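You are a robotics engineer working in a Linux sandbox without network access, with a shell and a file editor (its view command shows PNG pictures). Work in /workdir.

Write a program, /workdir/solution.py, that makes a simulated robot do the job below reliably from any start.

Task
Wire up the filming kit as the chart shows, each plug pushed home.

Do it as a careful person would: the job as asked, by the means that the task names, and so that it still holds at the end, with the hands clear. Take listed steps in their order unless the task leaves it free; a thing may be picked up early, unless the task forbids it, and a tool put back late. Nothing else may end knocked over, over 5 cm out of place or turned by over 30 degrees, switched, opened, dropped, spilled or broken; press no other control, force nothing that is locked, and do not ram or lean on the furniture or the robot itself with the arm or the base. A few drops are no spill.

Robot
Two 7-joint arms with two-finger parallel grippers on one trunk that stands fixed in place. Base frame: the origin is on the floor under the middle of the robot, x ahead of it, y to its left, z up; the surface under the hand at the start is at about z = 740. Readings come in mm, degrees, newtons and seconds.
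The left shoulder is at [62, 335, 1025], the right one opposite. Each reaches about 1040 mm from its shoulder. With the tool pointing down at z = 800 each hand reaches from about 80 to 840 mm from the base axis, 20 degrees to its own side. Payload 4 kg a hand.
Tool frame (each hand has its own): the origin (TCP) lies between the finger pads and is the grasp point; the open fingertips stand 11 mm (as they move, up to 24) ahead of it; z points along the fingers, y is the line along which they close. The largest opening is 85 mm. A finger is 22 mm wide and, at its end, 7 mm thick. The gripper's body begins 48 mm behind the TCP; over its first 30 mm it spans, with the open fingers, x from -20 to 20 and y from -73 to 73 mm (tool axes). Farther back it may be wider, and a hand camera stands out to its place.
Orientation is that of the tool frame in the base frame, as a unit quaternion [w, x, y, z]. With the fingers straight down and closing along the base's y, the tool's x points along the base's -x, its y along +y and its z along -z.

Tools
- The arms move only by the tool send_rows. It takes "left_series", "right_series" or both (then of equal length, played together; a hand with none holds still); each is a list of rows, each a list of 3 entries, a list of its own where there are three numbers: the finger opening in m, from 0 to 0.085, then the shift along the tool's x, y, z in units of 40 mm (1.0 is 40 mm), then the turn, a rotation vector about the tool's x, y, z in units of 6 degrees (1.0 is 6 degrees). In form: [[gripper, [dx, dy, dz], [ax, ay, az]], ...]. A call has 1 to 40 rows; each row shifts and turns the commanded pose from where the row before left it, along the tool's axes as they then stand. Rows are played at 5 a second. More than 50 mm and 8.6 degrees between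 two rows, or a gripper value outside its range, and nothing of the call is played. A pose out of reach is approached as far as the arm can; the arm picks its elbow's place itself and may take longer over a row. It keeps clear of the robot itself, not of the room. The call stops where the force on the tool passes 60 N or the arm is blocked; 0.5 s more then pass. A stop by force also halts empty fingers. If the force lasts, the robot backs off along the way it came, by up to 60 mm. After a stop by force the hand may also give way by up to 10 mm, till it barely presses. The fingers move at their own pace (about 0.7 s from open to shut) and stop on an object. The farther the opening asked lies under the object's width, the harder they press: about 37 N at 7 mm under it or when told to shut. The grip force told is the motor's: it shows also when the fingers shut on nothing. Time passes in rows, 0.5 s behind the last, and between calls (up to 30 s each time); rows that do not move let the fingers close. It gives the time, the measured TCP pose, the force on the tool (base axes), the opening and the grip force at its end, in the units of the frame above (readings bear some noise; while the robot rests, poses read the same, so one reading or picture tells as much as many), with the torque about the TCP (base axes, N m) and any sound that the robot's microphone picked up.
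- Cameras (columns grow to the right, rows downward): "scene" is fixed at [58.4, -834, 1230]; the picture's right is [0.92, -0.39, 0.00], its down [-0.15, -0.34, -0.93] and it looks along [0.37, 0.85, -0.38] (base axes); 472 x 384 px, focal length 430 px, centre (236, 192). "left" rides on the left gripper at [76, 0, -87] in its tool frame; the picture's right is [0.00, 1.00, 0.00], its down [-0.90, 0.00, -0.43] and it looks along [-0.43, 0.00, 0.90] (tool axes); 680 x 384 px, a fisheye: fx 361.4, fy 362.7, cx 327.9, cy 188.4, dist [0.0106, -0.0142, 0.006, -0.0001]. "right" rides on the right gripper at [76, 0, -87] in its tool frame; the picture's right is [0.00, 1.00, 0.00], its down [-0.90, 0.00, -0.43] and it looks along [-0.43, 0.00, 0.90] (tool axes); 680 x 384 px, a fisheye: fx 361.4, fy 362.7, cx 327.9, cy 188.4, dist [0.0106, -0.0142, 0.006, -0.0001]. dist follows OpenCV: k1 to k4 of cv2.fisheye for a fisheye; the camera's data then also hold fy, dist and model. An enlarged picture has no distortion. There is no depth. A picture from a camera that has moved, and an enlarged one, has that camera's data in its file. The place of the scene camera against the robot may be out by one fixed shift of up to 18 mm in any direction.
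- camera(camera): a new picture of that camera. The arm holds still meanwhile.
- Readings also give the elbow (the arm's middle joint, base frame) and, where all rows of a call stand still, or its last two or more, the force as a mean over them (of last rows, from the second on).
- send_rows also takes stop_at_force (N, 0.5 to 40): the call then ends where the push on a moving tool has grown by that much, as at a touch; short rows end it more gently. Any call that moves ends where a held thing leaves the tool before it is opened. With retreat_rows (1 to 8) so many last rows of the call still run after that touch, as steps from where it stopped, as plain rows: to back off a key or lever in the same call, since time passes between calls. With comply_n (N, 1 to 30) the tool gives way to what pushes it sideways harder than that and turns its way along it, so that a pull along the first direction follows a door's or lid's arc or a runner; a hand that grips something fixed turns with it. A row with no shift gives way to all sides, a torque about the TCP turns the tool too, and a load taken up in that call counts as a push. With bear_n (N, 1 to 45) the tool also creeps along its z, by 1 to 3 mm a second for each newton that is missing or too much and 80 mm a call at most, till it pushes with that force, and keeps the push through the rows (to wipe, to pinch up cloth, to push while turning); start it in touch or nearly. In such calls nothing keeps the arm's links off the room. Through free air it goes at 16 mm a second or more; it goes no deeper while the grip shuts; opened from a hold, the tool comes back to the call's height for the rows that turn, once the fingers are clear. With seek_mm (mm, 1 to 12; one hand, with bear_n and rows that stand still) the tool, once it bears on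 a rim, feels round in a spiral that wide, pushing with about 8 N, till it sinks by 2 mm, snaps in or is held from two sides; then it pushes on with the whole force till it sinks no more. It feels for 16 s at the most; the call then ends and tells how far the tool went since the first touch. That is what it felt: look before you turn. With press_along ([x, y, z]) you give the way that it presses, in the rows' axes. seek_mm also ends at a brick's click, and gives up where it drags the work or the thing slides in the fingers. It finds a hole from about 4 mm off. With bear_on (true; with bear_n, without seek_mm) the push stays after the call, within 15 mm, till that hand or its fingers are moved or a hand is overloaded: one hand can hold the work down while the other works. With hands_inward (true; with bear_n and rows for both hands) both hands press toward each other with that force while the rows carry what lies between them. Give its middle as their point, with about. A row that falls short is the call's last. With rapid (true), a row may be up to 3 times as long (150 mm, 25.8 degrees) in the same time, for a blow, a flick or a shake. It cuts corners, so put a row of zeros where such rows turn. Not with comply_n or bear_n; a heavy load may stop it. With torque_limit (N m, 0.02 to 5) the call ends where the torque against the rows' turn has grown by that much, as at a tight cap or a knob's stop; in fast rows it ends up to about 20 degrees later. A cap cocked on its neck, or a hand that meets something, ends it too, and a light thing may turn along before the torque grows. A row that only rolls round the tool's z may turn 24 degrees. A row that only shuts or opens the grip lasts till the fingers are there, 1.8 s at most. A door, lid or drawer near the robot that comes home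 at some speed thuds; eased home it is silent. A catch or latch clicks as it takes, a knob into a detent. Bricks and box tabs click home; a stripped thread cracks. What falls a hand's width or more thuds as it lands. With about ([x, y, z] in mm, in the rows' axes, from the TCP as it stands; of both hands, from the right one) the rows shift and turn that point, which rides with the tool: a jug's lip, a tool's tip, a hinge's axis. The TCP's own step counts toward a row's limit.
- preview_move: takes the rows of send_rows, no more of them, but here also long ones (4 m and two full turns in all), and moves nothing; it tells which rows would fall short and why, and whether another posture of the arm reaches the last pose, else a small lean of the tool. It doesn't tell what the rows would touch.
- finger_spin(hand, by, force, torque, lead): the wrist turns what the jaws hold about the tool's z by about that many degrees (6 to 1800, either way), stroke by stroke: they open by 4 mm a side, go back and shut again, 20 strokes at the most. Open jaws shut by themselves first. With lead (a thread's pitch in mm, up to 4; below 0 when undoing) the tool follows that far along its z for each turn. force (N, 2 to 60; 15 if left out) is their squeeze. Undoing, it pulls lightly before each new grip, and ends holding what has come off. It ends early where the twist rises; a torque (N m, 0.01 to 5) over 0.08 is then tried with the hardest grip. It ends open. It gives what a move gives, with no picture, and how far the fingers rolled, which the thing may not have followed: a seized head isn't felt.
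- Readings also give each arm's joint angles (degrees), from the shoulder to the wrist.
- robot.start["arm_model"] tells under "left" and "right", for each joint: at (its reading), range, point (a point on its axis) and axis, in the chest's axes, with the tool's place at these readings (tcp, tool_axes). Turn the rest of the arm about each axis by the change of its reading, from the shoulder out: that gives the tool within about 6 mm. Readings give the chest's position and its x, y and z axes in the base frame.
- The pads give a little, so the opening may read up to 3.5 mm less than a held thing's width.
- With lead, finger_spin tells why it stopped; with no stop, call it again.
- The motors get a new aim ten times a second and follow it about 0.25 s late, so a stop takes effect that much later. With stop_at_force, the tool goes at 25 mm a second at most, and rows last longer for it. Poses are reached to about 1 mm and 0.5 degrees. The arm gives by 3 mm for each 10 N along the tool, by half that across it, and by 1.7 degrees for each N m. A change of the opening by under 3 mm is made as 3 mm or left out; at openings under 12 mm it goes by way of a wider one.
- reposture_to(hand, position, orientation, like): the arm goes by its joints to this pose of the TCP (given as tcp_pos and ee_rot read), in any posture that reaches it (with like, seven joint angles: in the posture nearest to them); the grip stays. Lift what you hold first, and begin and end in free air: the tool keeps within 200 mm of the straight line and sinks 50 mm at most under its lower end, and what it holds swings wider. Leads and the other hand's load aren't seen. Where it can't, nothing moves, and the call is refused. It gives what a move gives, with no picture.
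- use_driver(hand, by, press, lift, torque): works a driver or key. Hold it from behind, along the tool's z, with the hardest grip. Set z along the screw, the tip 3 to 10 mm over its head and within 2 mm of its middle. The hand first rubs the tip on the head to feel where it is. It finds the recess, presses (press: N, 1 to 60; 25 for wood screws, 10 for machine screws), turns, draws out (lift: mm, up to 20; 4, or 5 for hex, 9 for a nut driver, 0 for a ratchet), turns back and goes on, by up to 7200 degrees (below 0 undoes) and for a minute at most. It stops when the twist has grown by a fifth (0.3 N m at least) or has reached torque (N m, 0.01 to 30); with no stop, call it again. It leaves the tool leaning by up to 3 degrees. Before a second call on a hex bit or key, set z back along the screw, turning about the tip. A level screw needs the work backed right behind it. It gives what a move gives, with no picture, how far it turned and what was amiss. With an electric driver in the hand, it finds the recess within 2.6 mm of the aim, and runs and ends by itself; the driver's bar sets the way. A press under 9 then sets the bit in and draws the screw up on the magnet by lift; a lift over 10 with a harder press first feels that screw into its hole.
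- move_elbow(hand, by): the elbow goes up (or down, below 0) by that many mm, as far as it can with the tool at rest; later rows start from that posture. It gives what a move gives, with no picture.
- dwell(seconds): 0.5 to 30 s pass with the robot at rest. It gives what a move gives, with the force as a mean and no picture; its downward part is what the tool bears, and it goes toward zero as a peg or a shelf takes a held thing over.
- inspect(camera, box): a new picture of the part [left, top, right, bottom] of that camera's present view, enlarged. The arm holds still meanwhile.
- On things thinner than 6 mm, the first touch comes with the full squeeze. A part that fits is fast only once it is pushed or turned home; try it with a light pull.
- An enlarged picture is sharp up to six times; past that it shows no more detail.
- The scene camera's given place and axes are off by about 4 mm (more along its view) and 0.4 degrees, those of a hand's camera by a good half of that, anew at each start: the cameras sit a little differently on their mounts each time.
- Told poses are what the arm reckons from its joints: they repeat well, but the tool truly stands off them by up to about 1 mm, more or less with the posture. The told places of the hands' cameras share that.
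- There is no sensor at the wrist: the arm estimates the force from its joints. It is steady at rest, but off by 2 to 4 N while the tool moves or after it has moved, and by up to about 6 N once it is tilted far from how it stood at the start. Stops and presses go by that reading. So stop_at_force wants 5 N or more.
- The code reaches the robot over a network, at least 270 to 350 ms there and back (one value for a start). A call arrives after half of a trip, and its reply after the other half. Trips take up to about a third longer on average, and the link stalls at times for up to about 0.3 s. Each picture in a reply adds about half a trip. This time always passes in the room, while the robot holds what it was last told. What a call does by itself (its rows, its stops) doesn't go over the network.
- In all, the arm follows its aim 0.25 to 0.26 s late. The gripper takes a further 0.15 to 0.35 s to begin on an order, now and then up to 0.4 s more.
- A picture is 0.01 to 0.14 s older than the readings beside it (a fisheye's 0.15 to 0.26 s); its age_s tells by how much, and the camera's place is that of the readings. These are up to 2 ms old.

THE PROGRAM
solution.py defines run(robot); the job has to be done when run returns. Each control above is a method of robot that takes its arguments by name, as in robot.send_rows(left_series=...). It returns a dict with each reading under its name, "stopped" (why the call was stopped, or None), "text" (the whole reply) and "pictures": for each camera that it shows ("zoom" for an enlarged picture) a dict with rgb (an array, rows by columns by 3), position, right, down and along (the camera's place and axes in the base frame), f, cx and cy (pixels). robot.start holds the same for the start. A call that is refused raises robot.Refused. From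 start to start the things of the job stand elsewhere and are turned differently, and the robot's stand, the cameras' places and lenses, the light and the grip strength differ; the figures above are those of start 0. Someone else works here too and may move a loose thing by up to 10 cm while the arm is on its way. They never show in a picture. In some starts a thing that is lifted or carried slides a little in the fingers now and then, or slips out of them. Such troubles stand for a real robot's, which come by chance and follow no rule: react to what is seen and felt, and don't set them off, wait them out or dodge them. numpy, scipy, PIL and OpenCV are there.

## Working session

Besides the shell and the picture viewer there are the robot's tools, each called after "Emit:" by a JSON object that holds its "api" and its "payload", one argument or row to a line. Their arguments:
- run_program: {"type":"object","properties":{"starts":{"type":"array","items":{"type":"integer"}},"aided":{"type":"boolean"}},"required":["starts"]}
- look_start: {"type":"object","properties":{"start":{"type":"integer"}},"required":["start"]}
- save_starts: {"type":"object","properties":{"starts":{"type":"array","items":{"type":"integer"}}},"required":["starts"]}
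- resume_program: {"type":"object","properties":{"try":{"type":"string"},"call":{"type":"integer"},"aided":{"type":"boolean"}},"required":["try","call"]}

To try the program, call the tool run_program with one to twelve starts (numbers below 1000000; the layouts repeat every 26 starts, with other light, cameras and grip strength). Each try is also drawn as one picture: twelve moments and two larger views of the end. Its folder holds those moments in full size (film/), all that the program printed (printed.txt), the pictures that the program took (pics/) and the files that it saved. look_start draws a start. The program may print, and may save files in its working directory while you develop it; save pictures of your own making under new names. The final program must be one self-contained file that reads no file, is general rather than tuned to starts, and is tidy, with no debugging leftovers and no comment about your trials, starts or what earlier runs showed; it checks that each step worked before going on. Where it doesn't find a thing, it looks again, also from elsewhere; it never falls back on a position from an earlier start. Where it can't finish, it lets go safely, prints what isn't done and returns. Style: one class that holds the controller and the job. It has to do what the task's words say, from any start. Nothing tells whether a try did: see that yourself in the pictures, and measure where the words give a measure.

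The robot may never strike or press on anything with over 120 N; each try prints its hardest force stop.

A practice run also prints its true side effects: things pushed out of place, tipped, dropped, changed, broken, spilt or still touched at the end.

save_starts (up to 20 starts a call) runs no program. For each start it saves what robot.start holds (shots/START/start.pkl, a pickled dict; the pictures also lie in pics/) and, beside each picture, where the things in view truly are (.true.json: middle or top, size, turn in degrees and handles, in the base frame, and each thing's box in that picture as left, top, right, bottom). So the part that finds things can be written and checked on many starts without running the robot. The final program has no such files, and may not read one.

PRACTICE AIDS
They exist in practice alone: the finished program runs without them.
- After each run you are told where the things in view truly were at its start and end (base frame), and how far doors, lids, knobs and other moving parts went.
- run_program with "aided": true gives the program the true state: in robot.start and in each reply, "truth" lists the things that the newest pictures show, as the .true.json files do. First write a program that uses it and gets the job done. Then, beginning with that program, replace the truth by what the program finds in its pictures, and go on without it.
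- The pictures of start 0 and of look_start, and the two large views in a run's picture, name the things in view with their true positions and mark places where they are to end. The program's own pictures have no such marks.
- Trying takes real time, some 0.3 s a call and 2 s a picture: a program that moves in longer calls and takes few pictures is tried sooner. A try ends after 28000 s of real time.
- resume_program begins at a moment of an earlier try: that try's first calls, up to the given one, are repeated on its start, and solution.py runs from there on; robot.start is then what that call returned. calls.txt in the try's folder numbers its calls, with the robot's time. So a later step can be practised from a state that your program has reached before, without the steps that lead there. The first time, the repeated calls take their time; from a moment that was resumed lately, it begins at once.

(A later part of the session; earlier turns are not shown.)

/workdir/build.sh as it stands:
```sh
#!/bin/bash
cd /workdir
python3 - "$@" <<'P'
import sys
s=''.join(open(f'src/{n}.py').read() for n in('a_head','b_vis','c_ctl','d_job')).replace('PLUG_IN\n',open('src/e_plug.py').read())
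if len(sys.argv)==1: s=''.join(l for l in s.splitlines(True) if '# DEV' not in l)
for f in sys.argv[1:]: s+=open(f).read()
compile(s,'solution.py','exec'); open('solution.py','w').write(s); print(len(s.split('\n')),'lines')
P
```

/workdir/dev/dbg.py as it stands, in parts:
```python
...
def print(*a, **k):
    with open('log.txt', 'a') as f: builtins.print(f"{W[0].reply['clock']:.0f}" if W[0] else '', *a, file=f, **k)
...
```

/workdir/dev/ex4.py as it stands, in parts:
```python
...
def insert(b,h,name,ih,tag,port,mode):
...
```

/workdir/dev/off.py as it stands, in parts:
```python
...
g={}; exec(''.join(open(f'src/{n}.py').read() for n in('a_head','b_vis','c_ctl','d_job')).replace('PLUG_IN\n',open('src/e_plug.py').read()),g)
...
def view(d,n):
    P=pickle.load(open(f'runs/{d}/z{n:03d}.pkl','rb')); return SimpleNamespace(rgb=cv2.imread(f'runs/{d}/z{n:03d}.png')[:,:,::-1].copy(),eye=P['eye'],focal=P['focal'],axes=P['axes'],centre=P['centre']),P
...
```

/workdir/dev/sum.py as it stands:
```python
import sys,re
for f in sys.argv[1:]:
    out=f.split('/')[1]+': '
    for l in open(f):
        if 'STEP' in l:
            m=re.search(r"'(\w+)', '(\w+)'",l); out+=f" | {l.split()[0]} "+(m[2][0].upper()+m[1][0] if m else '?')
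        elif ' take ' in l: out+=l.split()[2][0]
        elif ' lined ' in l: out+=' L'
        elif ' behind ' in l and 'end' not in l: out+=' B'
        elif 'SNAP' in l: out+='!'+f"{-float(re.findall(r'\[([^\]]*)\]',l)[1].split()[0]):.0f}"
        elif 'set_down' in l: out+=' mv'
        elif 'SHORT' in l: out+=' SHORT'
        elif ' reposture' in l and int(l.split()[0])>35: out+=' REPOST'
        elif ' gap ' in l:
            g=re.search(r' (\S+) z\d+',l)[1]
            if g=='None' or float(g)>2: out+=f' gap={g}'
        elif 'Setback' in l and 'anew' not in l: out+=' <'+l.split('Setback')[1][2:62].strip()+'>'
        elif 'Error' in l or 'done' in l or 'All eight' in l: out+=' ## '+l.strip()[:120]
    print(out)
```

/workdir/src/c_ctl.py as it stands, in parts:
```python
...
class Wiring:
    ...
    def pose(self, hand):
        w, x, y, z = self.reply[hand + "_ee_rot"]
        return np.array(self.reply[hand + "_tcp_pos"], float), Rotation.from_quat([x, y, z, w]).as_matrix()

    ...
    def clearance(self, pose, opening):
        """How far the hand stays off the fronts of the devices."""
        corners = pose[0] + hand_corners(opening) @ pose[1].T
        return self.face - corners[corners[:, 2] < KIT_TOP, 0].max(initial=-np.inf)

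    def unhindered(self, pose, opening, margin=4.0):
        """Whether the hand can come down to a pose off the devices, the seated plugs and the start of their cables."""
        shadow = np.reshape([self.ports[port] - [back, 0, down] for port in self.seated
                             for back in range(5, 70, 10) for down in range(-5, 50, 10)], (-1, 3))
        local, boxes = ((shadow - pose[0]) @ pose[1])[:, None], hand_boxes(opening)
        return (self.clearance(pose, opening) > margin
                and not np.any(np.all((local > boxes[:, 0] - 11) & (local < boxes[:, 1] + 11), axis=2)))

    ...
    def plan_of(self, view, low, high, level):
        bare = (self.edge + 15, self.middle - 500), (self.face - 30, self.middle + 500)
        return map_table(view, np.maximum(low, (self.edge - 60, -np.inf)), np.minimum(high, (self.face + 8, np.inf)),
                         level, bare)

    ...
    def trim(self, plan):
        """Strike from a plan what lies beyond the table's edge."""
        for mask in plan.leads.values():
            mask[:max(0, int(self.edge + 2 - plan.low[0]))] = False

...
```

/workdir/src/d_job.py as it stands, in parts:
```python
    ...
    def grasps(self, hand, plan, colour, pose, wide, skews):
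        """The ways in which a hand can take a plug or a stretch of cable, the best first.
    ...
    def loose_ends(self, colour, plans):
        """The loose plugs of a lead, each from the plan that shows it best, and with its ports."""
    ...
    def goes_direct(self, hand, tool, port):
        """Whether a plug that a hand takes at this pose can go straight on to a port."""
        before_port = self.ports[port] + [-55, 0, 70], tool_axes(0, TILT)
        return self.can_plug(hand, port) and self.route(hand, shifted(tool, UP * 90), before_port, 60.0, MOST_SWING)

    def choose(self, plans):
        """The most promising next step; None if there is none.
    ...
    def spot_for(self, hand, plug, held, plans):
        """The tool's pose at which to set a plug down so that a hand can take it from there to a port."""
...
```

```bash
cd /workdir; cat src/b_vis.py; ls runs; nproc
```

```text
# ---------------------------------------------------------------- pictures

def make_view(picture):
    return SimpleNamespace(rgb=picture["rgb"], eye=np.array(picture["position"], float), focal=picture["f"],
                           axes=np.array([picture["right"], picture["down"], picture["along"]], float).T,
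                           centre=np.array([picture["cx"], picture["cy"]], float))


def project(view, points):
    seen = (np.asarray(points, float) - view.eye) @ view.axes
    return seen[..., :2] / np.maximum(seen[..., 2:], 1e-3) * view.focal + view.centre


def back_project(view, pixels, axis, level):
    """Where the rays of these pixels meet the plane on which coordinate `axis` equals `level`."""
    flat = (np.asarray(pixels, float) - view.centre) / view.focal
    rays = np.concatenate([flat, np.ones_like(flat[..., :1])], -1) @ view.axes.T
    return view.eye + rays * (level - view.eye[axis]) / rays[..., axis:axis + 1]


def at_level(view, point, level):
    """A point moved along its ray to a known height, since one picture tells distances only roughly."""
    return back_project(view, project(view, point), 2, level)


def find_edges(image, pixels, normals, reach):
    """For each pixel, the steepest drop of the image within `reach` along its normal: (places, drops)."""
    steps = np.arange(-reach, reach, 0.5)
    lines = pixels[:, None] + steps[None, :, None] * normals[:, None]
    profile = map_coordinates(image, [lines[..., 1], lines[..., 0]], order=1, mode="nearest")
    gap = max(2, int(reach / 4))
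    drops, steps = profile[:, :-gap] - profile[:, gap:], (steps[:-gap] + steps[gap:]) / 2
    top = drops.max(1)
    weights = np.maximum(drops - 0.5 * top[:, None], 0) + 1e-9
    weights *= np.abs(steps - steps[drops.argmax(1)][:, None]) <= gap / 2 + 1.5
    return pixels + ((weights * steps).sum(1) / weights.sum(1))[:, None] * normals, top


def fit_outline(views, images, outline, pose, spread, reaches):
    """Fit a thing's pose so that its outline lies on the edges of the images.

    `outline(view, pose)` gives points in the thing's frame and their outward normals in the picture; `spread`
    tells how far it may lie off `pose`, along and about its own axes. Gives the pose and the share that fits.
    """
    def moved(change):
        return compose(pose, (change[:3], turn(change[3:], 1.0)))

    def misses(change):
        place, axes = moved(change)
        return np.concatenate([((project(view, place + points @ axes.T) - edges) * normals).sum(1) / scale
                               for view, scale, points, normals, edges in matches])

    def cost(change):
        miss = misses(change) / (reach / 6)
        return np.r_[np.sign(miss) * np.sqrt(np.log1p(miss ** 2)), 2 * change / np.asarray(spread)]

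    change = np.zeros(6)
    for reach in reaches:
        place, axes = moved(change)
        matches, sought = [], 0
        for view, image in zip(views, images):
            scale = view.focal / np.linalg.norm(place - view.eye)
            points, normals = outline(view, (place, axes))
            edges, drops = find_edges(image, project(view, place + points @ axes.T), normals, max(reach * scale, 3))
            clear = drops > 0.04
            matches.append((view, scale, points[clear], normals[clear], edges[clear]))
            sought += len(points)
        change = least_squares(cost, change, method="lm", max_nfev=200).x
    return moved(change), np.sum(np.abs(misses(change)) < 0.25) / max(sought, 1)


def find_plates(view):
    """The middles of the port plates in a picture: light rectangles of the right size at the ports' height."""
    grey = cv2.GaussianBlur(cv2.cvtColor(view.rgb, cv2.COLOR_RGB2GRAY), (0, 0), 0.6)
    found = []
    for level in (60, 75, 90, 110, 135, 160):
        for contour in cv2.findContours((grey > level).astype(np.uint8), cv2.RETR_LIST, cv2.CHAIN_APPROX_NONE)[0]:
            pixels = contour[:, 0].astype(float)
            cut = pixels.min() < 1 or np.any(pixels.max(0) > np.array(grey.shape[::-1]) - 2)
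            if cut or len(pixels) < 24 or cv2.contourArea(contour, True) > 0:
                continue
            face = back_project(view, pixels.mean(0), 2, PORT_Z)[0]
            if face < view.eye[0] + 40:
                continue
            rim = back_project(view, pixels, 0, face)[:, 1:]
            size = np.ptp(rim, axis=0)
            if np.all(np.abs(size / PLATE - 1) < 0.22) and cv2.contourArea(np.float32(rim)) > 0.83 * size.prod():
                found.append(np.r_[face, rim.min(0) + size / 2])
    return found


def merge(points, radius):
    """One point for each cluster of points."""
    merged = []
    while points:
        near = [np.linalg.norm(point - points[0]) < radius for point in points]
        merged.append(np.median([point for point, close in zip(points, near) if close], axis=0))
        points = [point for point, close in zip(points, near) if not close]
    return merged


def fit_plate(views, middle):
    """The middle of a port's plate, and the share of its rim that fits."""
    def rim(view, pose):
        points, outward = [], []
        for sign, (this, other) in product((-1, 1), ((0, 1), (1, 0))):
            for along in np.linspace(-1, 1, 20) * (PLATE[other] / 2 - 3):
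                outward.append(sign * (LEFT, UP)[this])
                points.append(outward[-1] * PLATE[this] / 2 + along * (LEFT, UP)[other])
        points = np.array(points)
        tangents = project(view, pose[0] + points + np.cross(AHEAD, outward)) - project(view, pose[0] + points)
        normals = tangents[:, ::-1] * [1, -1]
        return points, normals / np.linalg.norm(normals, axis=1)[:, None]

    images = [cv2.GaussianBlur(np.float32(cv2.cvtColor(view.rgb, cv2.COLOR_RGB2GRAY)) / 255, (0, 0), 1.0)
              for view in views]
    pose, share = fit_outline(views, images, rim, (middle, np.eye(3)), (8, 8, 8, 0.3, 0.3, 0.3), (4, 2.5, 1.2, 0.6))
    return pose[0], share


def plug_solids(colour):
    """Points whose convex hulls are a plug's body, its strain relief, and what may hide the edges of these."""
    def ring(along, radius):
        angles = np.arange(24) * np.pi / 12
        return np.c_[np.full(24, along), radius * np.cos(angles), radius * np.sin(angles)]

    kind = PLUGS[colour]
    if kind.round:
        radius = kind.wide / 2 - 0.05
        body = np.vstack([ring(HALF_BODY, radius), ring(0.8 - HALF_BODY, radius), ring(-HALF_BODY, radius - 0.8)])
    else:
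        ball = np.array(list(product(range(3), repeat=3))[1:], float)
        corner = [HALF_BODY, kind.wide / 2, kind.thick / 2] + 1.5 * (ball / np.linalg.norm(ball, axis=1)[:, None] - 1)
        body = np.vstack([corner * signs for signs in product((-1, 1), repeat=3)])
    solids = [body, np.vstack([ring(-15, RELIEF / 2), ring(-25, 3.0)]), np.vstack([ring(-25, 2.6), ring(-45, 4.5)])]
    if colour == "white":
        solids.append(np.array(list(product((HALF_BODY, HALF_BODY + kind.tip), (-4.2, 4.2), (-1.3, 1.3)))))
    return solids


def fit_plug(views, colour, pose, spread, gripped=False):
    """A plug's pose from its silhouette, and the share of the silhouette that fits."""
    solids = plug_solids(colour)

    def silhouette(view, pose):
        scale = view.focal / np.linalg.norm(pose[0] - view.eye)
        pixels = [np.float32(project(view, pose[0] + solid @ pose[1].T)) for solid in solids]
        hulls = [cv2.convexHull(part, returnPoints=False)[:, 0] for part in pixels]
        points, normals = [], []
        for part in (0, 1):
            loop = np.r_[hulls[part], hulls[part][0]]
            sides = np.diff(pixels[part][loop], axis=0)
            lengths = np.linalg.norm(sides, axis=1) + 1e-9
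            runs = np.r_[0, np.cumsum(lengths)]
            for run in np.arange(0.3 * scale, runs[-1], 0.7 * scale):
                side = np.searchsorted(runs, run) - 1
                share = (run - runs[side]) / lengths[side]
                pixel = pixels[part][loop[side]] + share * sides[side]
                point = solids[part][loop[side]] * (1 - share) + solids[part][loop[side + 1]] * share
                normal = sides[side, ::-1] * [1, -1] / lengths[side]
                covered = any(cv2.pointPolygonTest(pixels[other][hulls[other]], pixel.tolist(), True) > -0.5 * scale
                              for other in range(len(solids)) if other != part)
                in_pads = gripped and part == 0 and abs(normal[0]) > 0.7 and abs(point[0]) < HALF_BODY - 2
                if not (covered or in_pads):
                    points.append(point)
                    normals.append(normal)
        return np.reshape(points, (-1, 3)), np.reshape(normals, (-1, 2))

    def tint(view):
        red, green, blue = np.moveaxis(cv2.GaussianBlur(np.float32(view.rgb), (0, 0), 1.0), -1, 0)
        return {"red": (red - np.maximum(green, blue)) / (red + 25),
                "yellow": (np.minimum(red, 1.3 * green) - blue) / (red + 25),
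                "blue": (blue - red) / (blue + 25),
                "white": red / (128 if gripped else 255)}[colour]

    return fit_outline(views, [tint(view) for view in views], silhouette, pose, spread, (4, 2.5, 1.5, 0.8, 0.5))


def map_table(view, low, high, level, bare):
    """A plan of the table between two corners, a pixel a mm, telling where each lead's colour shows.

    `bare` is the box (low and high corner) in which the table's own colour is sampled.
    """
    low, high = np.floor(low), np.ceil(high)
    xs, ys = np.meshgrid(np.arange(low[0], high[0]), np.arange(low[1], high[1]), indexing="ij")
    pixels = np.float32(project(view, np.dstack([xs, ys, np.full_like(xs, level)])))
    blur = max(0.5, 0.4 * view.focal / (view.eye[2] - level))
    plan = cv2.remap(cv2.GaussianBlur(np.float32(view.rgb), (0, 0), blur), pixels, None, cv2.INTER_LINEAR) + 1
    lit = plan.max(2) > 50
    sample = lit & (xs > bare[0][0]) & (xs < bare[1][0]) & (ys > bare[0][1]) & (ys < bare[1][1])
    usual = np.median(plan[sample] if sample.sum() > 200 else plan.reshape(-1, 3), axis=0)
    red, green, blue = np.moveaxis(plan / usual, -1, 0)
    table = lit & (np.abs(red / blue - 1) < 0.13) & (np.abs(green / blue - 1) < 0.1) & (green > 0.5)
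    shade = np.inf
    for _ in range(2):
        table &= green < 1.1 * shade
        total, count = (cv2.GaussianBlur(np.float32(layer), (0, 0), 18) + 0.02 for layer in (green * table, table))
        shade = total / count
    pale = (red > 1.04 * blue) | (plan.min(2) > 225)
    leads = {"red": (green < 0.62 * red) & (blue > 0.6 * green) & (red > 0.35),
             "yellow": (blue < 0.66 * red) & (blue < 0.7 * green) & (green > 0.62 * red) & (red > 0.45),
             "blue": (red < 0.82 * blue) & (blue > 0.3),
             "white": (green > 1.1 * shade) & (blue > 1.02 * shade) & pale & (red < 1.4 * blue)}
    return SimpleNamespace(low=low, eye=view.eye, leads=leads, table=table)


def look_up(plan, layer, points):
    """A layer of a plan at base-frame points; 0 off the plan."""
    cells = np.moveaxis(np.asarray(points)[..., :2] - plan.low, -1, 0)
    return map_coordinates(layer, cells.reshape(2, -1), np.float32, order=1).reshape(cells.shape[1:])


def other_leads(plan, colour):
    return np.any([mask for name, mask in plan.leads.items() if name != colour], axis=0)


def lead_layer(plan, colour):
    """A layer that is 1 where a lead shows, and a half where another lead may hide it."""
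    hidden = cv2.dilate(np.uint8(other_leads(plan, colour)), np.ones((3, 3)))
    return cv2.GaussianBlur(np.float32(np.where(plan.leads[colour], 1.0, 0.5 * hidden)), (0, 0), 0.8)


def find_plugs(plan, colour):
    """The plugs of one colour on a plan, best first: a body of the right size with a cable at one end."""
    kind, own, shown = PLUGS[colour], plan.leads[colour], lead_layer(plan, colour)
    cells = np.argwhere(cv2.blur(shown * (cv2.blur(np.float32(own), (15, 15)) > 0.15), (7, 7)) > 0.6)
    cells = cells[cells.sum(1) % 2 == 0] + plan.low
    edge = kind.wide / 2
    features = ((1.0, product(np.linspace(-12, 12, 7), (2 - edge, 0, edge - 2))),
                (0.6, product((-19, -23, -27), (0,))),
                (-0.5, product((-9, 0, 9), (-edge - 4.5, edge + 4.5))),
                (-0.4, product((-24, -29), (-7.5, 7.5))),
                (-0.6, product((19, 23, 27) if colour != "white" else (26, 29), (-2, 0, 2))))
    features = [(weight, np.array(list(spots), float)) for weight, spots in features]
    yaws = np.arange(-180, 180, 7.5)
    scores = np.zeros((len(cells), len(yaws)))
    for index, yaw in enumerate(yaws if len(cells) else ()):
        axes = turn(UP, yaw)[:2, :2]
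        for weight, spots in features:
            scores[:, index] += weight * look_up(plan, shown, cells[:, None] + spots @ axes.T).mean(1) / 1.6
    plugs = []
    while scores.size and scores.max() > 0.7:
        cell, index = np.unravel_index(scores.argmax(), scores.shape)
        place = np.r_[cells[cell], TABLE_Z + kind.thick / 2]
        plugs.append(SimpleNamespace(colour=colour, pose=(place, turn(UP, yaws[index])), score=scores.max()))
        apart = (cells - cells[cell]) @ plugs[-1].pose[1][:2, :2]
        scores[(np.abs(apart[:, 0] + 10) < 34) & (np.abs(apart[:, 1]) < edge + 3)] = 0
    return plugs


def trace(plan, colour, start, yaw):
    """Points along a cable, TRACE_STEP apart, from a start on it and at first toward `yaw`, as far as it shows."""
    shown, bends = lead_layer(plan, colour), np.arange(-45, 46, 5)
    points, sure, doubt = [np.r_[start[:2], TABLE_Z + 2]], 1, 0.0
    while len(points) * TRACE_STEP < CABLE + 100 and doubt < 4:
        ways = np.c_[np.cos(np.radians(yaw + bends)), np.sin(np.radians(yaw + bends)), 0 * bends]
        ahead = look_up(plan, shown, points[-1] + ways[:, None] * np.arange(3, 16, 2)[:, None]).mean(1)
        best = np.argmax(ahead - 0.004 * np.abs(bends))
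        points.append(points[-1] + TRACE_STEP * ways[best])
        yaw, here = yaw + bends[best], look_up(plan, shown, points[-1:])[0]
        sure, doubt = (len(points), 0.0) if here > 0.6 else (sure, doubt + 1 - here)
    return np.array(points[:sure])


def settle(plan, colour, stretch):
    """The pose of a stretch of cable on a plan, sought round where it was expected; and how much of it shows."""
    options = [compose(stretch, (LEFT * aside, turn(UP, bend)))
               for aside, bend in product(sorted(range(-12, 13), key=abs), range(-20, 21, 5))]
    lines = np.array([place + np.outer(np.arange(-14, 15, 2), axes[:, 0]) for place, axes in options])
    shares = look_up(plan, cv2.GaussianBlur(lead_layer(plan, colour), (0, 0), 1.2), lines).mean(1)
    best = np.argmax(shares - 0.01 * np.linalg.norm(lines.mean(1) - stretch[0], axis=1))
    return options[best], shares[best]
003_start0
004_start0
005_start0
006_start0
007_start1
007_start4
008_start0
008_start11
008_start12
008_start15
008_start17
008_start19
008_start2
008_start25
008_start3
008_start6
008_start7
008_start9
009_start15
009_start3
010_start11
010_start17
010_start2
010_start25
010_start4
010_start7
011_start11
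011_start15
011_start17
011_start2
011_start3
011_start7
012_start0
012_start10
012_start13
012_start3
012_start5
012_start8
013_start0
013_start10
013_start13
013_start14
013_start16
013_start8
014_start0
014_start11
014_start14
014_start16
014_start17
014_start8
015_start0
015_start11
015_start14
015_start16
015_start18
015_start20
016_start20
017_start1
017_start14
017_start18
017_start20
017_start21
017_start22
017_start23
017_start24
018_start18
019_start18
020_start1
021_start20
022_start22
2
```

```bash
cd /workdir; python3 dev/sum.py runs/017_*/log.txt runs/02*/log.txt; cut -c1-200 runs/022_start22/log.txt | grep -v push | head -60; python3 dev/plans.py 022_start22
```

```text
017_start1:  | 38 Rtl L!13 | 147 Rd SHORT <the cable caught on something.> SHORT REPOST | 192 Ytr L!17 | 288 Rd SHORT <the cable caught on something.> SHORT REPOST | 342 Ytr L!18 | 424 Rtl L!14 | 514 Wtl mv | 567 Btl <the plug has slid too far in the fingers.> SHORT | 629 Btl mv REPOST | 697 Btr L!16 | 784 Btl L!23 | 884 Wtl L!12 | 965 Wtl L!8 ## 1130 All eight plugs are home.
017_start14:  | 39 Bd mv | 90 Rtr L!12 | 205 Rtl L!18 | 314 Ytr L!16 | 414 Ytr L!23 | 507 Btl mv | 555 Btl L!12 | 648 Btl L!12 | 732 Wtl L!14 | 815 Wtl L!14 ## 985 All eight plugs are home.
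017_start18:  | 39 Btl mv | 102 Rtr L!21 | 214 Rtl mv REPOST | 313 Rtl L!12 | 398 Ytr mv | 469 Ytr L!17 | 557 Ytr L!11 | 653 Btl mv | 711 Btl L!8 | 790 Btl SHORT <the fingers shut on nothing.> | 830 Btr mv | 892 Btl mv REPOST | 962 Btl L!12 | 1040 Wtr mv SHORT <the carry ended early (None).> SHORT | 1094 Wtr <the fingers met something.> | 1138 Wtl L!14 | 1219 Wtl L!8 ## 1381 All eight plugs are home.
017_start20:  | 39 Btl mv | 98 Rtr L!6 | 203 Rd SHORT <the cable caught on something.> SHORT REPOST | 258 Rd SHORT <the cable caught on something.> | 313 Rtl L!10 | 400 Yd mv | 456 Ytr L!14 | 548 Ytr L!12 | 638 Btl L!12 | 724 Btl <the fingers shut on nothing.> | 768 Btr mv | 824 Btr <the fingers shut on nothing.> | 871 Btl L!14 | 953 Wtl L!8 | 1029 Wtl L!13 ## 1193 All eight plugs are home.
017_start21:  | 34 Rtr L!12 | 138 Rtl L!15 | 239 Ytr L!16 | 338 Ytr L!16 | 419 Btl L!16 | 513 Btl mv | 569 Btl L!10 | 644 Wtl L!9 | 725 Wtl L!11 gap=2.1 ## 892 All eight plugs are home.
017_start22:  | 37 Btl mv | 98 Rtr L!16 | 205 Rtr mv SHORT <the carry ended early (stopped in row 1 (right hand): the he> | 271 Rd mv | 320 Rtl mv | 379 Rtl mv | 431 Rtr SHORT <the fingers shut on nothing.> | 473 Rtl mv | 530 Rtr mv | 596 Rtl mv | 650 Rtl SHORT <the fingers shut on nothing.> | 696 Rd mv | 745 Ytr L!9 | 848 Rtl mv | 897 Rd <the fingers met something.> | 926 Yd mv | 975 Rtl L!21 | 1079 Ytr L!21 | 1167 Btl L!13 | 1248 Bd <the cable is not where it was seen.> | 1268 Bd mv SHORT <the carry ended early (stopped in row 2 (right hand): the fo> | 1309 Wtl mv | 1366 Wtl L!18 | 1448 Wd <the white cable can't be taken either.> | 1453 Bd <the cable is not where it was seen.> | 1472 Wd mv ## 1532 Not done: no plug is home in CAMERA VIDEO, BATTERY SCREEN.
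017_start23:  | 34 Rtr L!14 | 135 Rtl L!13 | 241 Ytr L!9 | 325 Yd mv SHORT <the carry ended early (stopped in row 4 (right hand): the fo> SHORT SHORT | 372 Yd mv | 427 Ytr L!17 | 508 Btl L!15 gap=2.13 | 591 Btl L!21 | 682 Wtl L!9 | 754 Wtl <the fingers shut on nothing.> | 809 Wtl L!9 ## 966 All eight plugs are home.
017_start24:  | 38 Btl mv | 93 Rtr L!16 | 200 Rtl L B!14 | 340 Ytr L!13 | 430 Ytr L!20 | 515 Btl L!16 | 616 Btl SHORT mv REPOST | 685 Btl L!19 | 789 Wtl L!12 | 872 Wd mv | 930 Wtl L!7 ## 1087 All eight plugs are home.
020_start1:  | 147 Rd SHORT <the cable caught on something.> | 190 Rtl L!24 ## 280 Not done: no plug is home in CAMERA MIC, RECEIVER OUT, MONITOR VIDEO, CAMERA VIDEO, BATTERY SCREEN, MONITOR POWER.
021_start20:  | 203 Rd <no room to raise the cable.> | 248 Yd mv ## 298 Not done: no plug is home in LIGHT POWER, CAMERA MIC, RECEIVER OUT, MONITOR VIDEO, CAMERA VIDEO, BATTERY SCREEN, MON
022_start22:  | 206 Rtr mv | 283 Rtr mv | 346 Rd mv | 396 Rtl mv | 456 Ytr L!17 | 551 Rtr mv | 605 Rtr mv ## 668 Not done: no plug is home in LIGHT POWER, RECEIVER OUT, MONITOR VIDEO, CAMERA VIDEO, BATTERY SCREEN, MONITOR POWER.
197 resumed 197.0
206 STEP z16 c77 (55, 'take_plug', 'red', array([ 368., -167.,  746.]), 'right') edge 251.5
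206   take right head -105 score 0.84 None
222   close z18 [ 376.1 -165.7  746. ] [-108.    0.    0.] sh 0.79 T[ 372. -165.  746.] -108 90
260   down w 11.8 yaw -63 tilt 0 open 51 cost 30 sq False [-0.5 -0.1  0. ]  [  14.   36.  -18.  123. -154.  -24. -116.] 11
260   set_down w 11.8 [ 375.8 -166.1  773.5] -63 -> [ 451.  -169.4  765.3] -75
283 STEP z20 c110 (89, 'take_plug', 'red', array([ 448., -167.,  746.]), 'right') edge 251.5
283   take right head -82 score 0.74 None
297   close z22 [ 453.1 -169.7  746. ] [-75.2   0.    0. ] sh 0.99 T[ 451. -171.  746.] -75 90
324   down w 12.5 yaw -75 tilt 0 open 26 cost 22 sq False [-0.5 -0.1  0.7]  [ -10.   51.  -51.  109. -126.  -48. -146.] 38
324   set_down w 12.5 [ 452.9 -170.4  774. ] -76 -> [ 411.  -169.6  766. ] -69
346 STEP z24 c135 (125, 'drag_out', 'red', array([ 408., -169.,  746.]), None) edge 251.0
346   strand 68 [ 408. -169.] [441.5  -1.1] [457.3 136. ]
372   down w 3.0 yaw 56 tilt 0 open 18 cost 0 sq False [-0.4  0.6 -0.3]  [   2.   73.  -78.  100. -105.  -76.  -42.] 70
372   set_down w 3.0 [418.  -26.5 772.6] 56 -> [465.6  34.  764.5] 56
396 STEP z27 c156 (147, 'take_plug', 'red', array([ 406., -101.,  746.]), 'left') edge 252.0
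396   take left head -90 score 0.85 None
408   close z29 [ 404.7 -109.8  746. ] [-96.8   0.    0. ] sh 0.86 T[ 404. -108.  746.] -96 90
434   down w 11.8 yaw -67 tilt 0 open 39 cost 22 sq False [ 0.7 -0.4  0.6]  [  26.   64.  -55.   80. -126.  -64.  -22.] 48
434   set_down w 11.8 [ 405.  -110.3  773. ] -67 -> [ 452.6 -119.9  765.9] -77
456 STEP z31 c184 (135, 'take_plug', 'yellow', array([350., -66., 746.]), 'right') edge 251.5
456   take right head 105 score 0.99 CAMERA MIC
465   port z32 [ 552.4 -187.4  790. ] [ 3.1 -0.6  0. ]
472   close z34 [350.1 -70.9 746. ] [102.8   0.    0. ] sh 0.90 T[351.4 -68.9 746. ] 103 90
491   down w 12.2 yaw 103 tilt 20 open 26 cost 4 sq True [ 0.5 -0.3  0. ]  [ -21.   73.  -80.  124. -100.  -53.    2.] 72
491   inhand z35 w 12.2 [-8.   2.2 25.9] d [4.9 1.7 0. ] [ 0.1 -4.8 -0. ] sh 0.96 [347.2 -66.7 754. ] T[349.4 -68.9 754. ] 103 90
503   inhand z36 w 12.2 [-8.7  3.  26.1] d [ 0.7  0.8 -0.1] [-0.2 -0.7  0. ] sh 0.92 [ 498.7 -187.7  789.7] T[ 495. -190.  790.] 0 90
510    lined [-17.6   0.7   0.2] [ 0.   0.  -0.2]
542   gap CAMERA MIC 0.03 z37 T[ 535. -190.  790.] 0 90
551 STEP z39 c236 (40, 'take_plug', 'red', array([ 456., -117.,  746.]), 'right') edge 252.0
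551   take right head -75 score 0.95 None
562   close z41 [ 458.5 -118.6  746. ] [-73.1   0.    0. ] sh 1.00 T[ 456. -120.  746.] -73 90
579   down w 11.8 yaw -73 tilt 0 open 21 cost 8 sq False [ 0.2 -0.3  0. ]  [   0.   51.  -44.  104. -132.  -47. -143.] 34
579   set_down w 11.8 [ 459.  -118.4  773.2] -73 -> [452.2 -69.7 765.3] -67
605 STEP z43 c259 (112, 'take_plug', 'red', array([426., -96., 746.]), 'right') edge 251.5
605   take right head -75 score 0.83 None
616   close z45 [427.7 -92.3 746. ] [-74.7   0.    0. ] sh 0.84 T[427. -95. 746.] -74 90
648   down w 17.1 yaw -45 tilt 0 open 39 cost 29 sq False [ 0.2 -0.3  0.1]  [   3.   51.  -48.  106. -128.  -47. -123.] 36
648   set_down w 17.1 [428.2 -92.3 773.5] -45 -> [451.8 -69.6 765.4] -30
668 Not done: no plug is home in LIGHT POWER, RECEIVER OUT, MONITOR VIDEO, CAMERA VIDEO, BATTERY SCREEN, MONITOR POWER.
8
```

View /workdir/v/a.png

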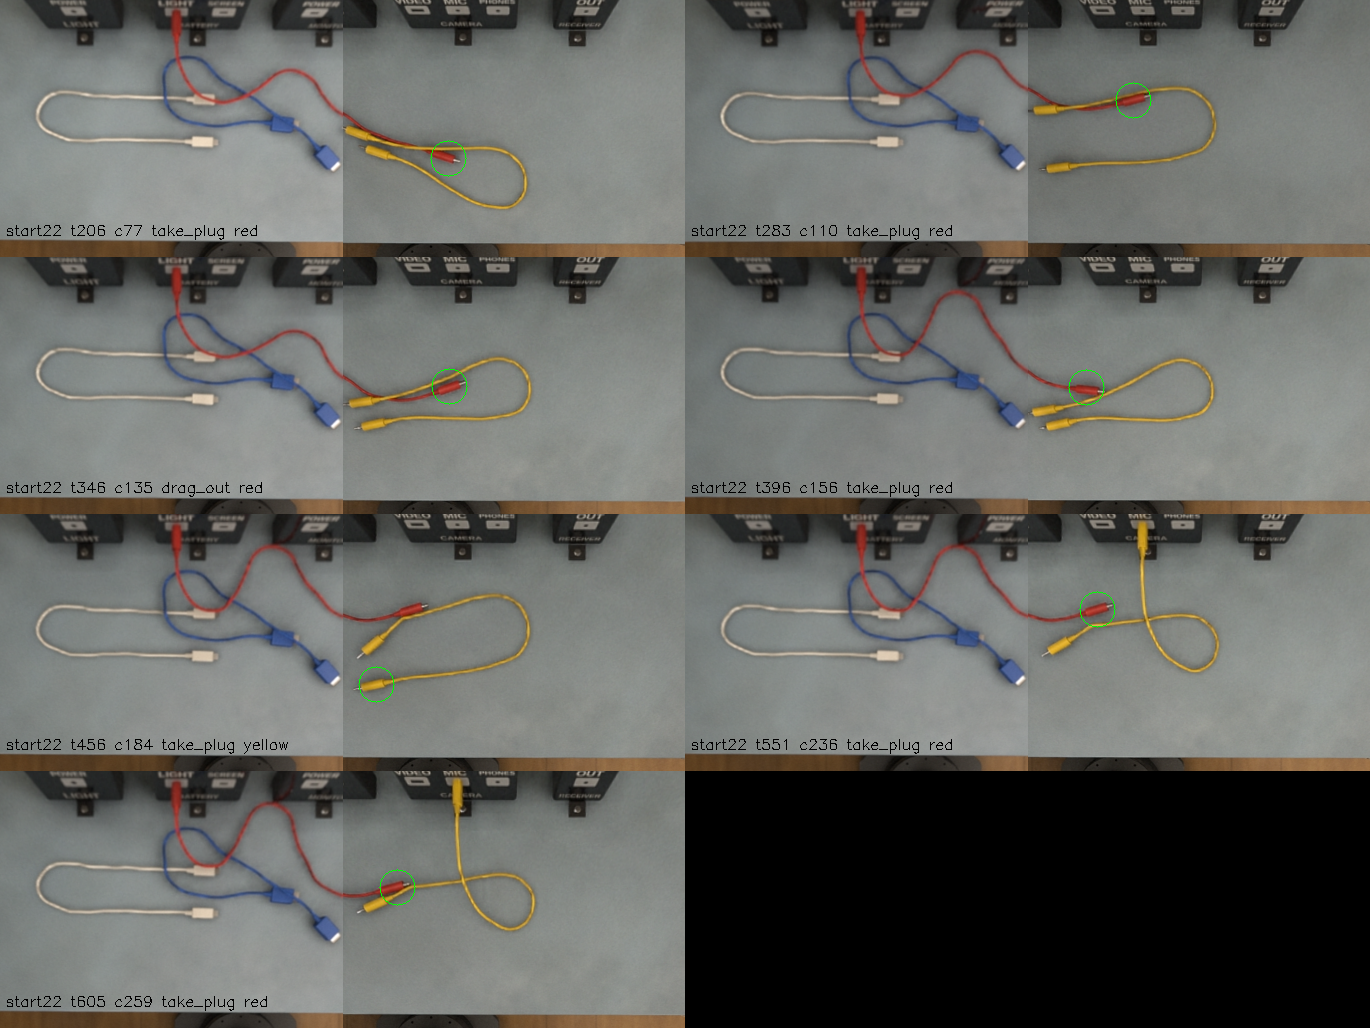

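```bash
cd /workdir; cat dev/off.py; echo "MOST_STEPS=30" > dev/opt.py; ./build.sh dev/dbg.py dev/opt.py; ls runs/022_start22 | head -80 | tr '\n' ' '
```

```text
# offline: run choose() on saved overviews
import sys,pickle,time,numpy as np,cv2
from types import SimpleNamespace
g={}; exec(''.join(open(f'src/{n}.py').read() for n in('a_head','b_vis','c_ctl','d_job')).replace('PLUG_IN\n',open('src/e_plug.py').read()),g)
np.set_printoptions(precision=0,suppress=True)
def view(d,n):
    P=pickle.load(open(f'runs/{d}/z{n:03d}.pkl','rb')); return SimpleNamespace(rgb=cv2.imread(f'runs/{d}/z{n:03d}.png')[:,:,::-1].copy(),eye=P['eye'],focal=P['focal'],axes=P['axes'],centre=P['centre']),P
def setup(d,n):
    l=[l for l in open(f'runs/{d}/log.txt') if 'survey' in l][0].split()
    w=g['Wiring'].__new__(g['Wiring']); w.face,w.middle=float(l[-2]),float(l[-1]); w.edge=w.face-298
    offs=np.array([340,210,150,35,-35,-145,-195,-245,-355.]); w.ports={p:np.array([w.face,w.middle-offs.mean()+o,790]) for p,o in zip(g['PORTS'],offs)}
    w.failures=[]; w.efforts=[]; w.opening=dict(left=85,right=85); w.seated={}
    plans=[]
    for k in (n-1,n):
        v,P=view(d,k); y=P['tool'][0][1]
        plans.append(w.plan_of(v,(-np.inf,y-390),(np.inf,y+390),745)); w.trim(plans[-1]); plans[-1].view=v
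        for t in P['truth']:
            if 'plug' in t['name'] and abs(t['centre'][2]-790)<5:
                for p,q in w.ports.items():
                    if np.linalg.norm(q-t['centre'])<25: w.seated[p]=1
    return w,plans
if __name__=='__main__':
    ims=[]
    for a in sys.argv[1:]:
        d,n=a.split(':'); w,plans=setup(d,int(n)); t=time.time(); s=w.choose(plans)
        print(a,round(time.time()-t,1),s and (round(s.cost),s.action.__name__,s.mark, s.arguments[2] if s.action.__name__=='take_plug' else ''))
        for plan in plans:
            im=plan.view.rgb[:,:,::-1].copy()
            for c in g['CHART']:
                plugs=w.loose_ends(c,plans)
                S=[g['trace'](plan,c,p.pose[0]-25*p.pose[1][:,0],g['heading'](p.pose[1])+180) for p in plugs if p.plan is plan]
                if len(plugs)<len(w.free_ports(c)): S+=[s for p,s in w.lost_ends(c,plugs,plans) if p is plan]
                for s in S:
                    px=g['project'](plan.view,s+[0,0,3]).astype(int)
                    for q in px[::2]: cv2.circle(im,tuple(map(int,q)),1,(0,255,0),-1)
                    cv2.circle(im,tuple(map(int,px[0])),5,(255,0,255),1); cv2.circle(im,tuple(map(int,px[-1])),4,(0,0,0),2)
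            ims.append(im[60:380])
    cv2.imwrite('v/a.png',np.vstack([np.hstack(ims[i:i+2]) for i in range(0,len(ims),2)]))
1394 lines
calls.txt film film.png log.txt pics printed.txt solution.py state_110.pkl state_135.pkl state_156.pkl state_184.pkl state_236.pkl state_259.pkl state_77.pkl z015.pkl z015.png z016.pkl z016.png z017.pkl z017.png z018.pkl z018.png z019.pkl z019.png z020.pkl z020.png z021.pkl z021.png z022.pkl z022.png z023.pkl z023.png z024.pkl z024.png z025.pkl z025.png z026.pkl z026.png z027.pkl z027.png z028.pkl z028.png z029.pkl z029.png z030.pkl z030.png z031.pkl z031.png z032.pkl z032.png z033.pkl z033.png z034.pkl z034.png z035.pkl z035.png z036.pkl z036.png z037.pkl z037.png z038.pkl z038.png z039.pkl z039.png z040.pkl z040.png z041.pkl z041.png z042.pkl z042.png z043.pkl z043.png z044.pkl z044.png z045.pkl z045.png 
```

```bash
cd /workdir; cat > dev/st.py <<'E'
# offline with saved state: load(run, call) -> w, plans
import sys,re,time,pickle; sys.path.insert(0,'dev')
from off import g,view,np,cv2,SimpleNamespace
def load(d,c):
    L=open(f'runs/{d}/log.txt').read(); m=re.search(rf'STEP z(\d+) c{c} .*edge ([\d.]+)',L); n=int(m[1])
    w=g['Wiring'].__new__(g['Wiring']); w.efforts=[]; w.__dict__.update(pickle.load(open(f'runs/{d}/state_{c}.pkl','rb')))
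    plans=[]
    for k in (n-1,n):
        v,P=view(d,k); y=P['tool'][0][1]
        plans.append(w.plan_of(v,(-np.inf,y-390),(np.inf,y+390),745)); plans[-1].view=v
    w.edge=float(m[2]); w.opening=dict(left=85,right=85)
    for p in plans: w.trim(p)
    return w,plans
def show(d,c):
    w,plans=load(d,c); t=time.time(); s=w.choose(plans)
    print(d,c,round(time.time()-t,1),s and (round(s.cost),s.action.__name__,s.mark, s.arguments[2] if s.action.__name__=='take_plug' else ''),end=' ')
    if s and s.action.__name__=='take_plug' and not s.arguments[2]:
        plug,grasp=s.arguments[:2]; h=grasp.hand; w.aim={h:grasp.tool}; w.reply={h+'_width':g['PLUGS'][plug.colour].wide}; w.opening[h]=0
        held=g['compose'](g['invert'](grasp.tool),plug.pose); t=time.time(); w.efforts.append(plug.colour); w.failures.append((plug.colour,plug.pose[0],h))
        try:
            tool=w.spot_for(h,plug,held,plans); p=g['compose'](tool,held); print('head',round(g['heading'](plug.pose[1])),'->',p[0],round(g['heading'](p[1])),'mid',round(w.middle),'port',round(w.ports[plug.ports[0]][1]),round(time.time()-t,1),end='')
        except RuntimeError as e: print(e,round(time.time()-t,1),end='')
    print()
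if __name__=='__main__':
    for a in sys.argv[1:]:
        d,*cs=a.split(':')
        for c in cs or re.findall(r'STEP z\d+ c(\d+)',open(f'runs/{d}/log.txt').read()): show(d,int(c))
E
python3 dev/st.py 022_start22
cat > /tmp/x.py <<'E'
import sys; sys.path.insert(0,'dev')
from st import *
w,plans=load('022_start22',236)
p=w.loose_ends('red',plans)[0]; print(p.pose[0],g['heading'](p.pose[1]),p.ports,w.ports[p.ports[0]])
for h in('left','right'):
    for gr in w.grasps(h,p.plan,'red',p.pose,12,g['SKEWS'])[:4]:
        print(h,round(gr.cost),gr.square,round(g['heading'](gr.tool[1])),gr.opening,bool(w.goes_direct(h,gr.tool,p.ports[0])), g['posture'](h,gr.tool))
for sk in (0,15,30,-15):
    tool=p.pose[0]+[0,0,20],g['tool_axes'](-75+sk,20)
    print(sk,w.unhindered(tool,26),w.clearance(tool,26),g['posture']('left',tool,1),g['posture']('left',tool))
E
python3 /tmp/x.py
```

```text
022_start22 77 1.7 (55, 'take_plug', ('red', array([ 368., -167.,  746.]), 'right'), None) head -105 -> [312. -94. 746.] -125 mid -19 port 343 0.3
022_start22 110 1.9 (89, 'take_plug', ('red', array([ 448., -167.,  746.]), 'right'), None) head -82 -> [ 412. -169.  746.] -73 mid -19 port 343 0.1
022_start22 135 1.7 (125, 'drag_out', ('red', array([ 408., -170.,  746.]), None), '') 
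022_start22 156 1.7 (147, 'take_plug', ('red', array([ 406., -101.,  746.]), 'left'), None) head -90 -> [452. -94. 746.] -70 mid -19 port 343 0.1
022_start22 184 2.1 (135, 'take_plug', ('yellow', array([350., -66., 746.]), 'right'), 'CAMERA MIC') 
022_start22 236 1.7 (40, 'take_plug', ('red', array([ 456., -117.,  746.]), 'right'), None) head -75 -> [452. -69. 746.] -69 mid -19 port 343 3.7
022_start22 259 1.7 (113, 'take_plug', ('red', array([426., -95., 746.]), 'right'), None) head -75 -> [452. -69. 746.] -59 mid -19 port 343 0.1
[ 456. -117.  746.] -75.0 ['LIGHT POWER'] [549. 343. 790.]
left 11 False -75 21.0 True [  28.   63.  -46.   71. -134.  -64.   -2.]
left 12 False -75 21.0 True [  7.  60. -48. 110. -57. -14. -71.]
left 19 False -75 21.0 True [  15.   58.  -49.   96. -120.  -33.  -15.]
left 22 False -60 26.78229801354345 True [ 12.  59. -48. 114. -47. -29. -98.]
right 11 False -75 21.0 False [  -3.   54.  -52.  105. -125.  -51. -152.]
right 14 False 105 21.0 False [  -3.   54.  -52.  105. -125.  -51.   28.]
right 18 False 105 21.0 False [ -17.   55.  -52.  108. -143.  -35.   56.]
right 24 False -75 26.0 False [  -3.   54.  -52.  105. -125.  -51. -152.]
0 True 26.64329184355074 [  16.   59.  -49.   94. -121.  -34.  -14.] [  16.   59.  -49.   94. -121.  -34.  -14.]
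15 True 34.58785516667001 [  18.   58.  -49.   96. -110.  -36.  -41.] [  18.   58.  -49.   96. -110.  -36.  -41.]
30 True 46.52925930183932 [  21.   58.  -49.   96. -103.  -41.  -63.] [  21.   58.  -49.   96. -103.  -41.  -63.]
-15 True 23.23697819394033 [  15.   60.  -48.   90. -134.  -35.   14.] [  15.   60.  -48.   90. -134.  -35.   14.]
```

```bash
cd /workdir; cut -c1-260 runs/020_start1/log.txt | grep -v push | head -14; cut -c1-260 runs/021_start20/log.txt | grep -v push | head -24; python3 dev/plans.py 020_start1 021_start20 017_start20:250:320 017_start1:280:430
```

```text
140 resumed 139.6
147 STEP z12 c50 (28, 'drag_out', 'red', array([357.2, 356. , 742. ]), None) edge 351.5
147   strand 60 [357.2 356. ] [503.8 387.2] [646. 414.]
170   down w 2.4 yaw 5 tilt 0 open 18 cost 0 sq False [-0.5  0.2  0.5]  [ -42.   47.  -54.  126. -116.  -41.  -62.] 37
170   hoist [392.  360.1 742. ]
183   SHORT left [515.7 579.8 790.3] 5 [ 563.7  393.7 1010.9] 5 [ -39.   44.  -67.   72. -140.  -88.  -27.] stopped in row 10 (left hand): the force on the tool changed by as much as was asked; the commanded pose now lies on the row's line, as far along as the
183 Setback: the cable caught on something.
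183 Setback: it has to be tried anew.
190 STEP z15 c66 (35, 'take_plug', 'red', array([547., 318., 746.]), 'left') edge 351.5
190   take left head -112 score 0.90 BATTERY LIGHT
195   port z16 [653.  263.8 790. ] [1.8 0.7 0. ]
203   close z18 [548.6 322.7 746. ] [-109.4    0.     0. ] sh 0.99 T[548. 326. 746.] -112 91
222   down w 12.1 yaw -109 tilt 20 open 26 cost 4 sq True [ 0.3 -0.2 -0.1]  [ -45.   81.  -83.   85. -118.  -78.   73.] 80
222   inhand z19 w 12.1 [-4.   1.  24.3] d [1.1 1.4 0. ] [ 0.2 -0.1 -0.1] sh 0.80 [549.3 321.7 754.2] T[549. 325. 754.] -113 91
195 resumed 194.6
203 STEP z16 c74 (28, 'drag_out', 'red', array([257.6, 227.5, 742. ]), None) edge 252.5
203   strand 59 [257.6 227.5] [400.4 251.3] [544. 270.]
230   down w 2.5 yaw 5 tilt 0 open 18 cost 0 sq False [ 0.6 -0.2  0.4]  [  49.   63.  -44.   71. -136.  -63.  -91.] 39
230   hoist [272.8 226.8 742. ]
230   no route right [273.1 226.7 773.2] 5 [ 465.8  265.4 1040.1] 5
230   no route right [ 465.8  265.4 1040.1] 5 [415.8  57.8 790.2] 5
230   no route right [273.1 226.7 773.2] 5 [ 465.8  265.4 1040.1] 5
230   no route right [ 465.8  265.4 1040.1] 5 [415.8 120.  790.2] 5
230   no route right [273.1 226.7 773.2] 5 [ 410.8  265.4 1023.1] 5
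230   no route right [ 410.8  265.4 1023.1] 5 [415.8  57.8 790.2] 5
230   no route right [273.1 226.7 773.2] 5 [ 410.8  265.4 1023.1] 5
230   no route right [ 410.8  265.4 1023.1] 5 [415.8 120.  790.2] 5
230   no route right [273.1 226.7 773.2] 5 [ 465.8  265.4 1040.1] 5
230   no route right [ 465.8  265.4 1040.1] 5 [415.8 473.  790.2] 5
230   no route right [273.1 226.7 773.2] 5 [ 465.8  265.4 1040.1] 5
230   no route right [ 465.8  265.4 1040.1] 5 [415.8 410.7 790.2] 5
230   no route right [273.1 226.7 773.2] 5 [ 410.8  265.4 1023.1] 5
230   no route right [ 410.8  265.4 1023.1] 5 [415.8 473.  790.2] 5
230   no route right [273.1 226.7 773.2] 5 [ 410.8  265.4 1023.1] 5
230   no route right [ 410.8  265.4 1023.1] 5 [415.8 410.7 790.2] 5
230 Setback: no room to raise the cable.
230   let_go [273.4 226.6 773.6] 2.5
240 Setback: it has to be tried anew.
10
```

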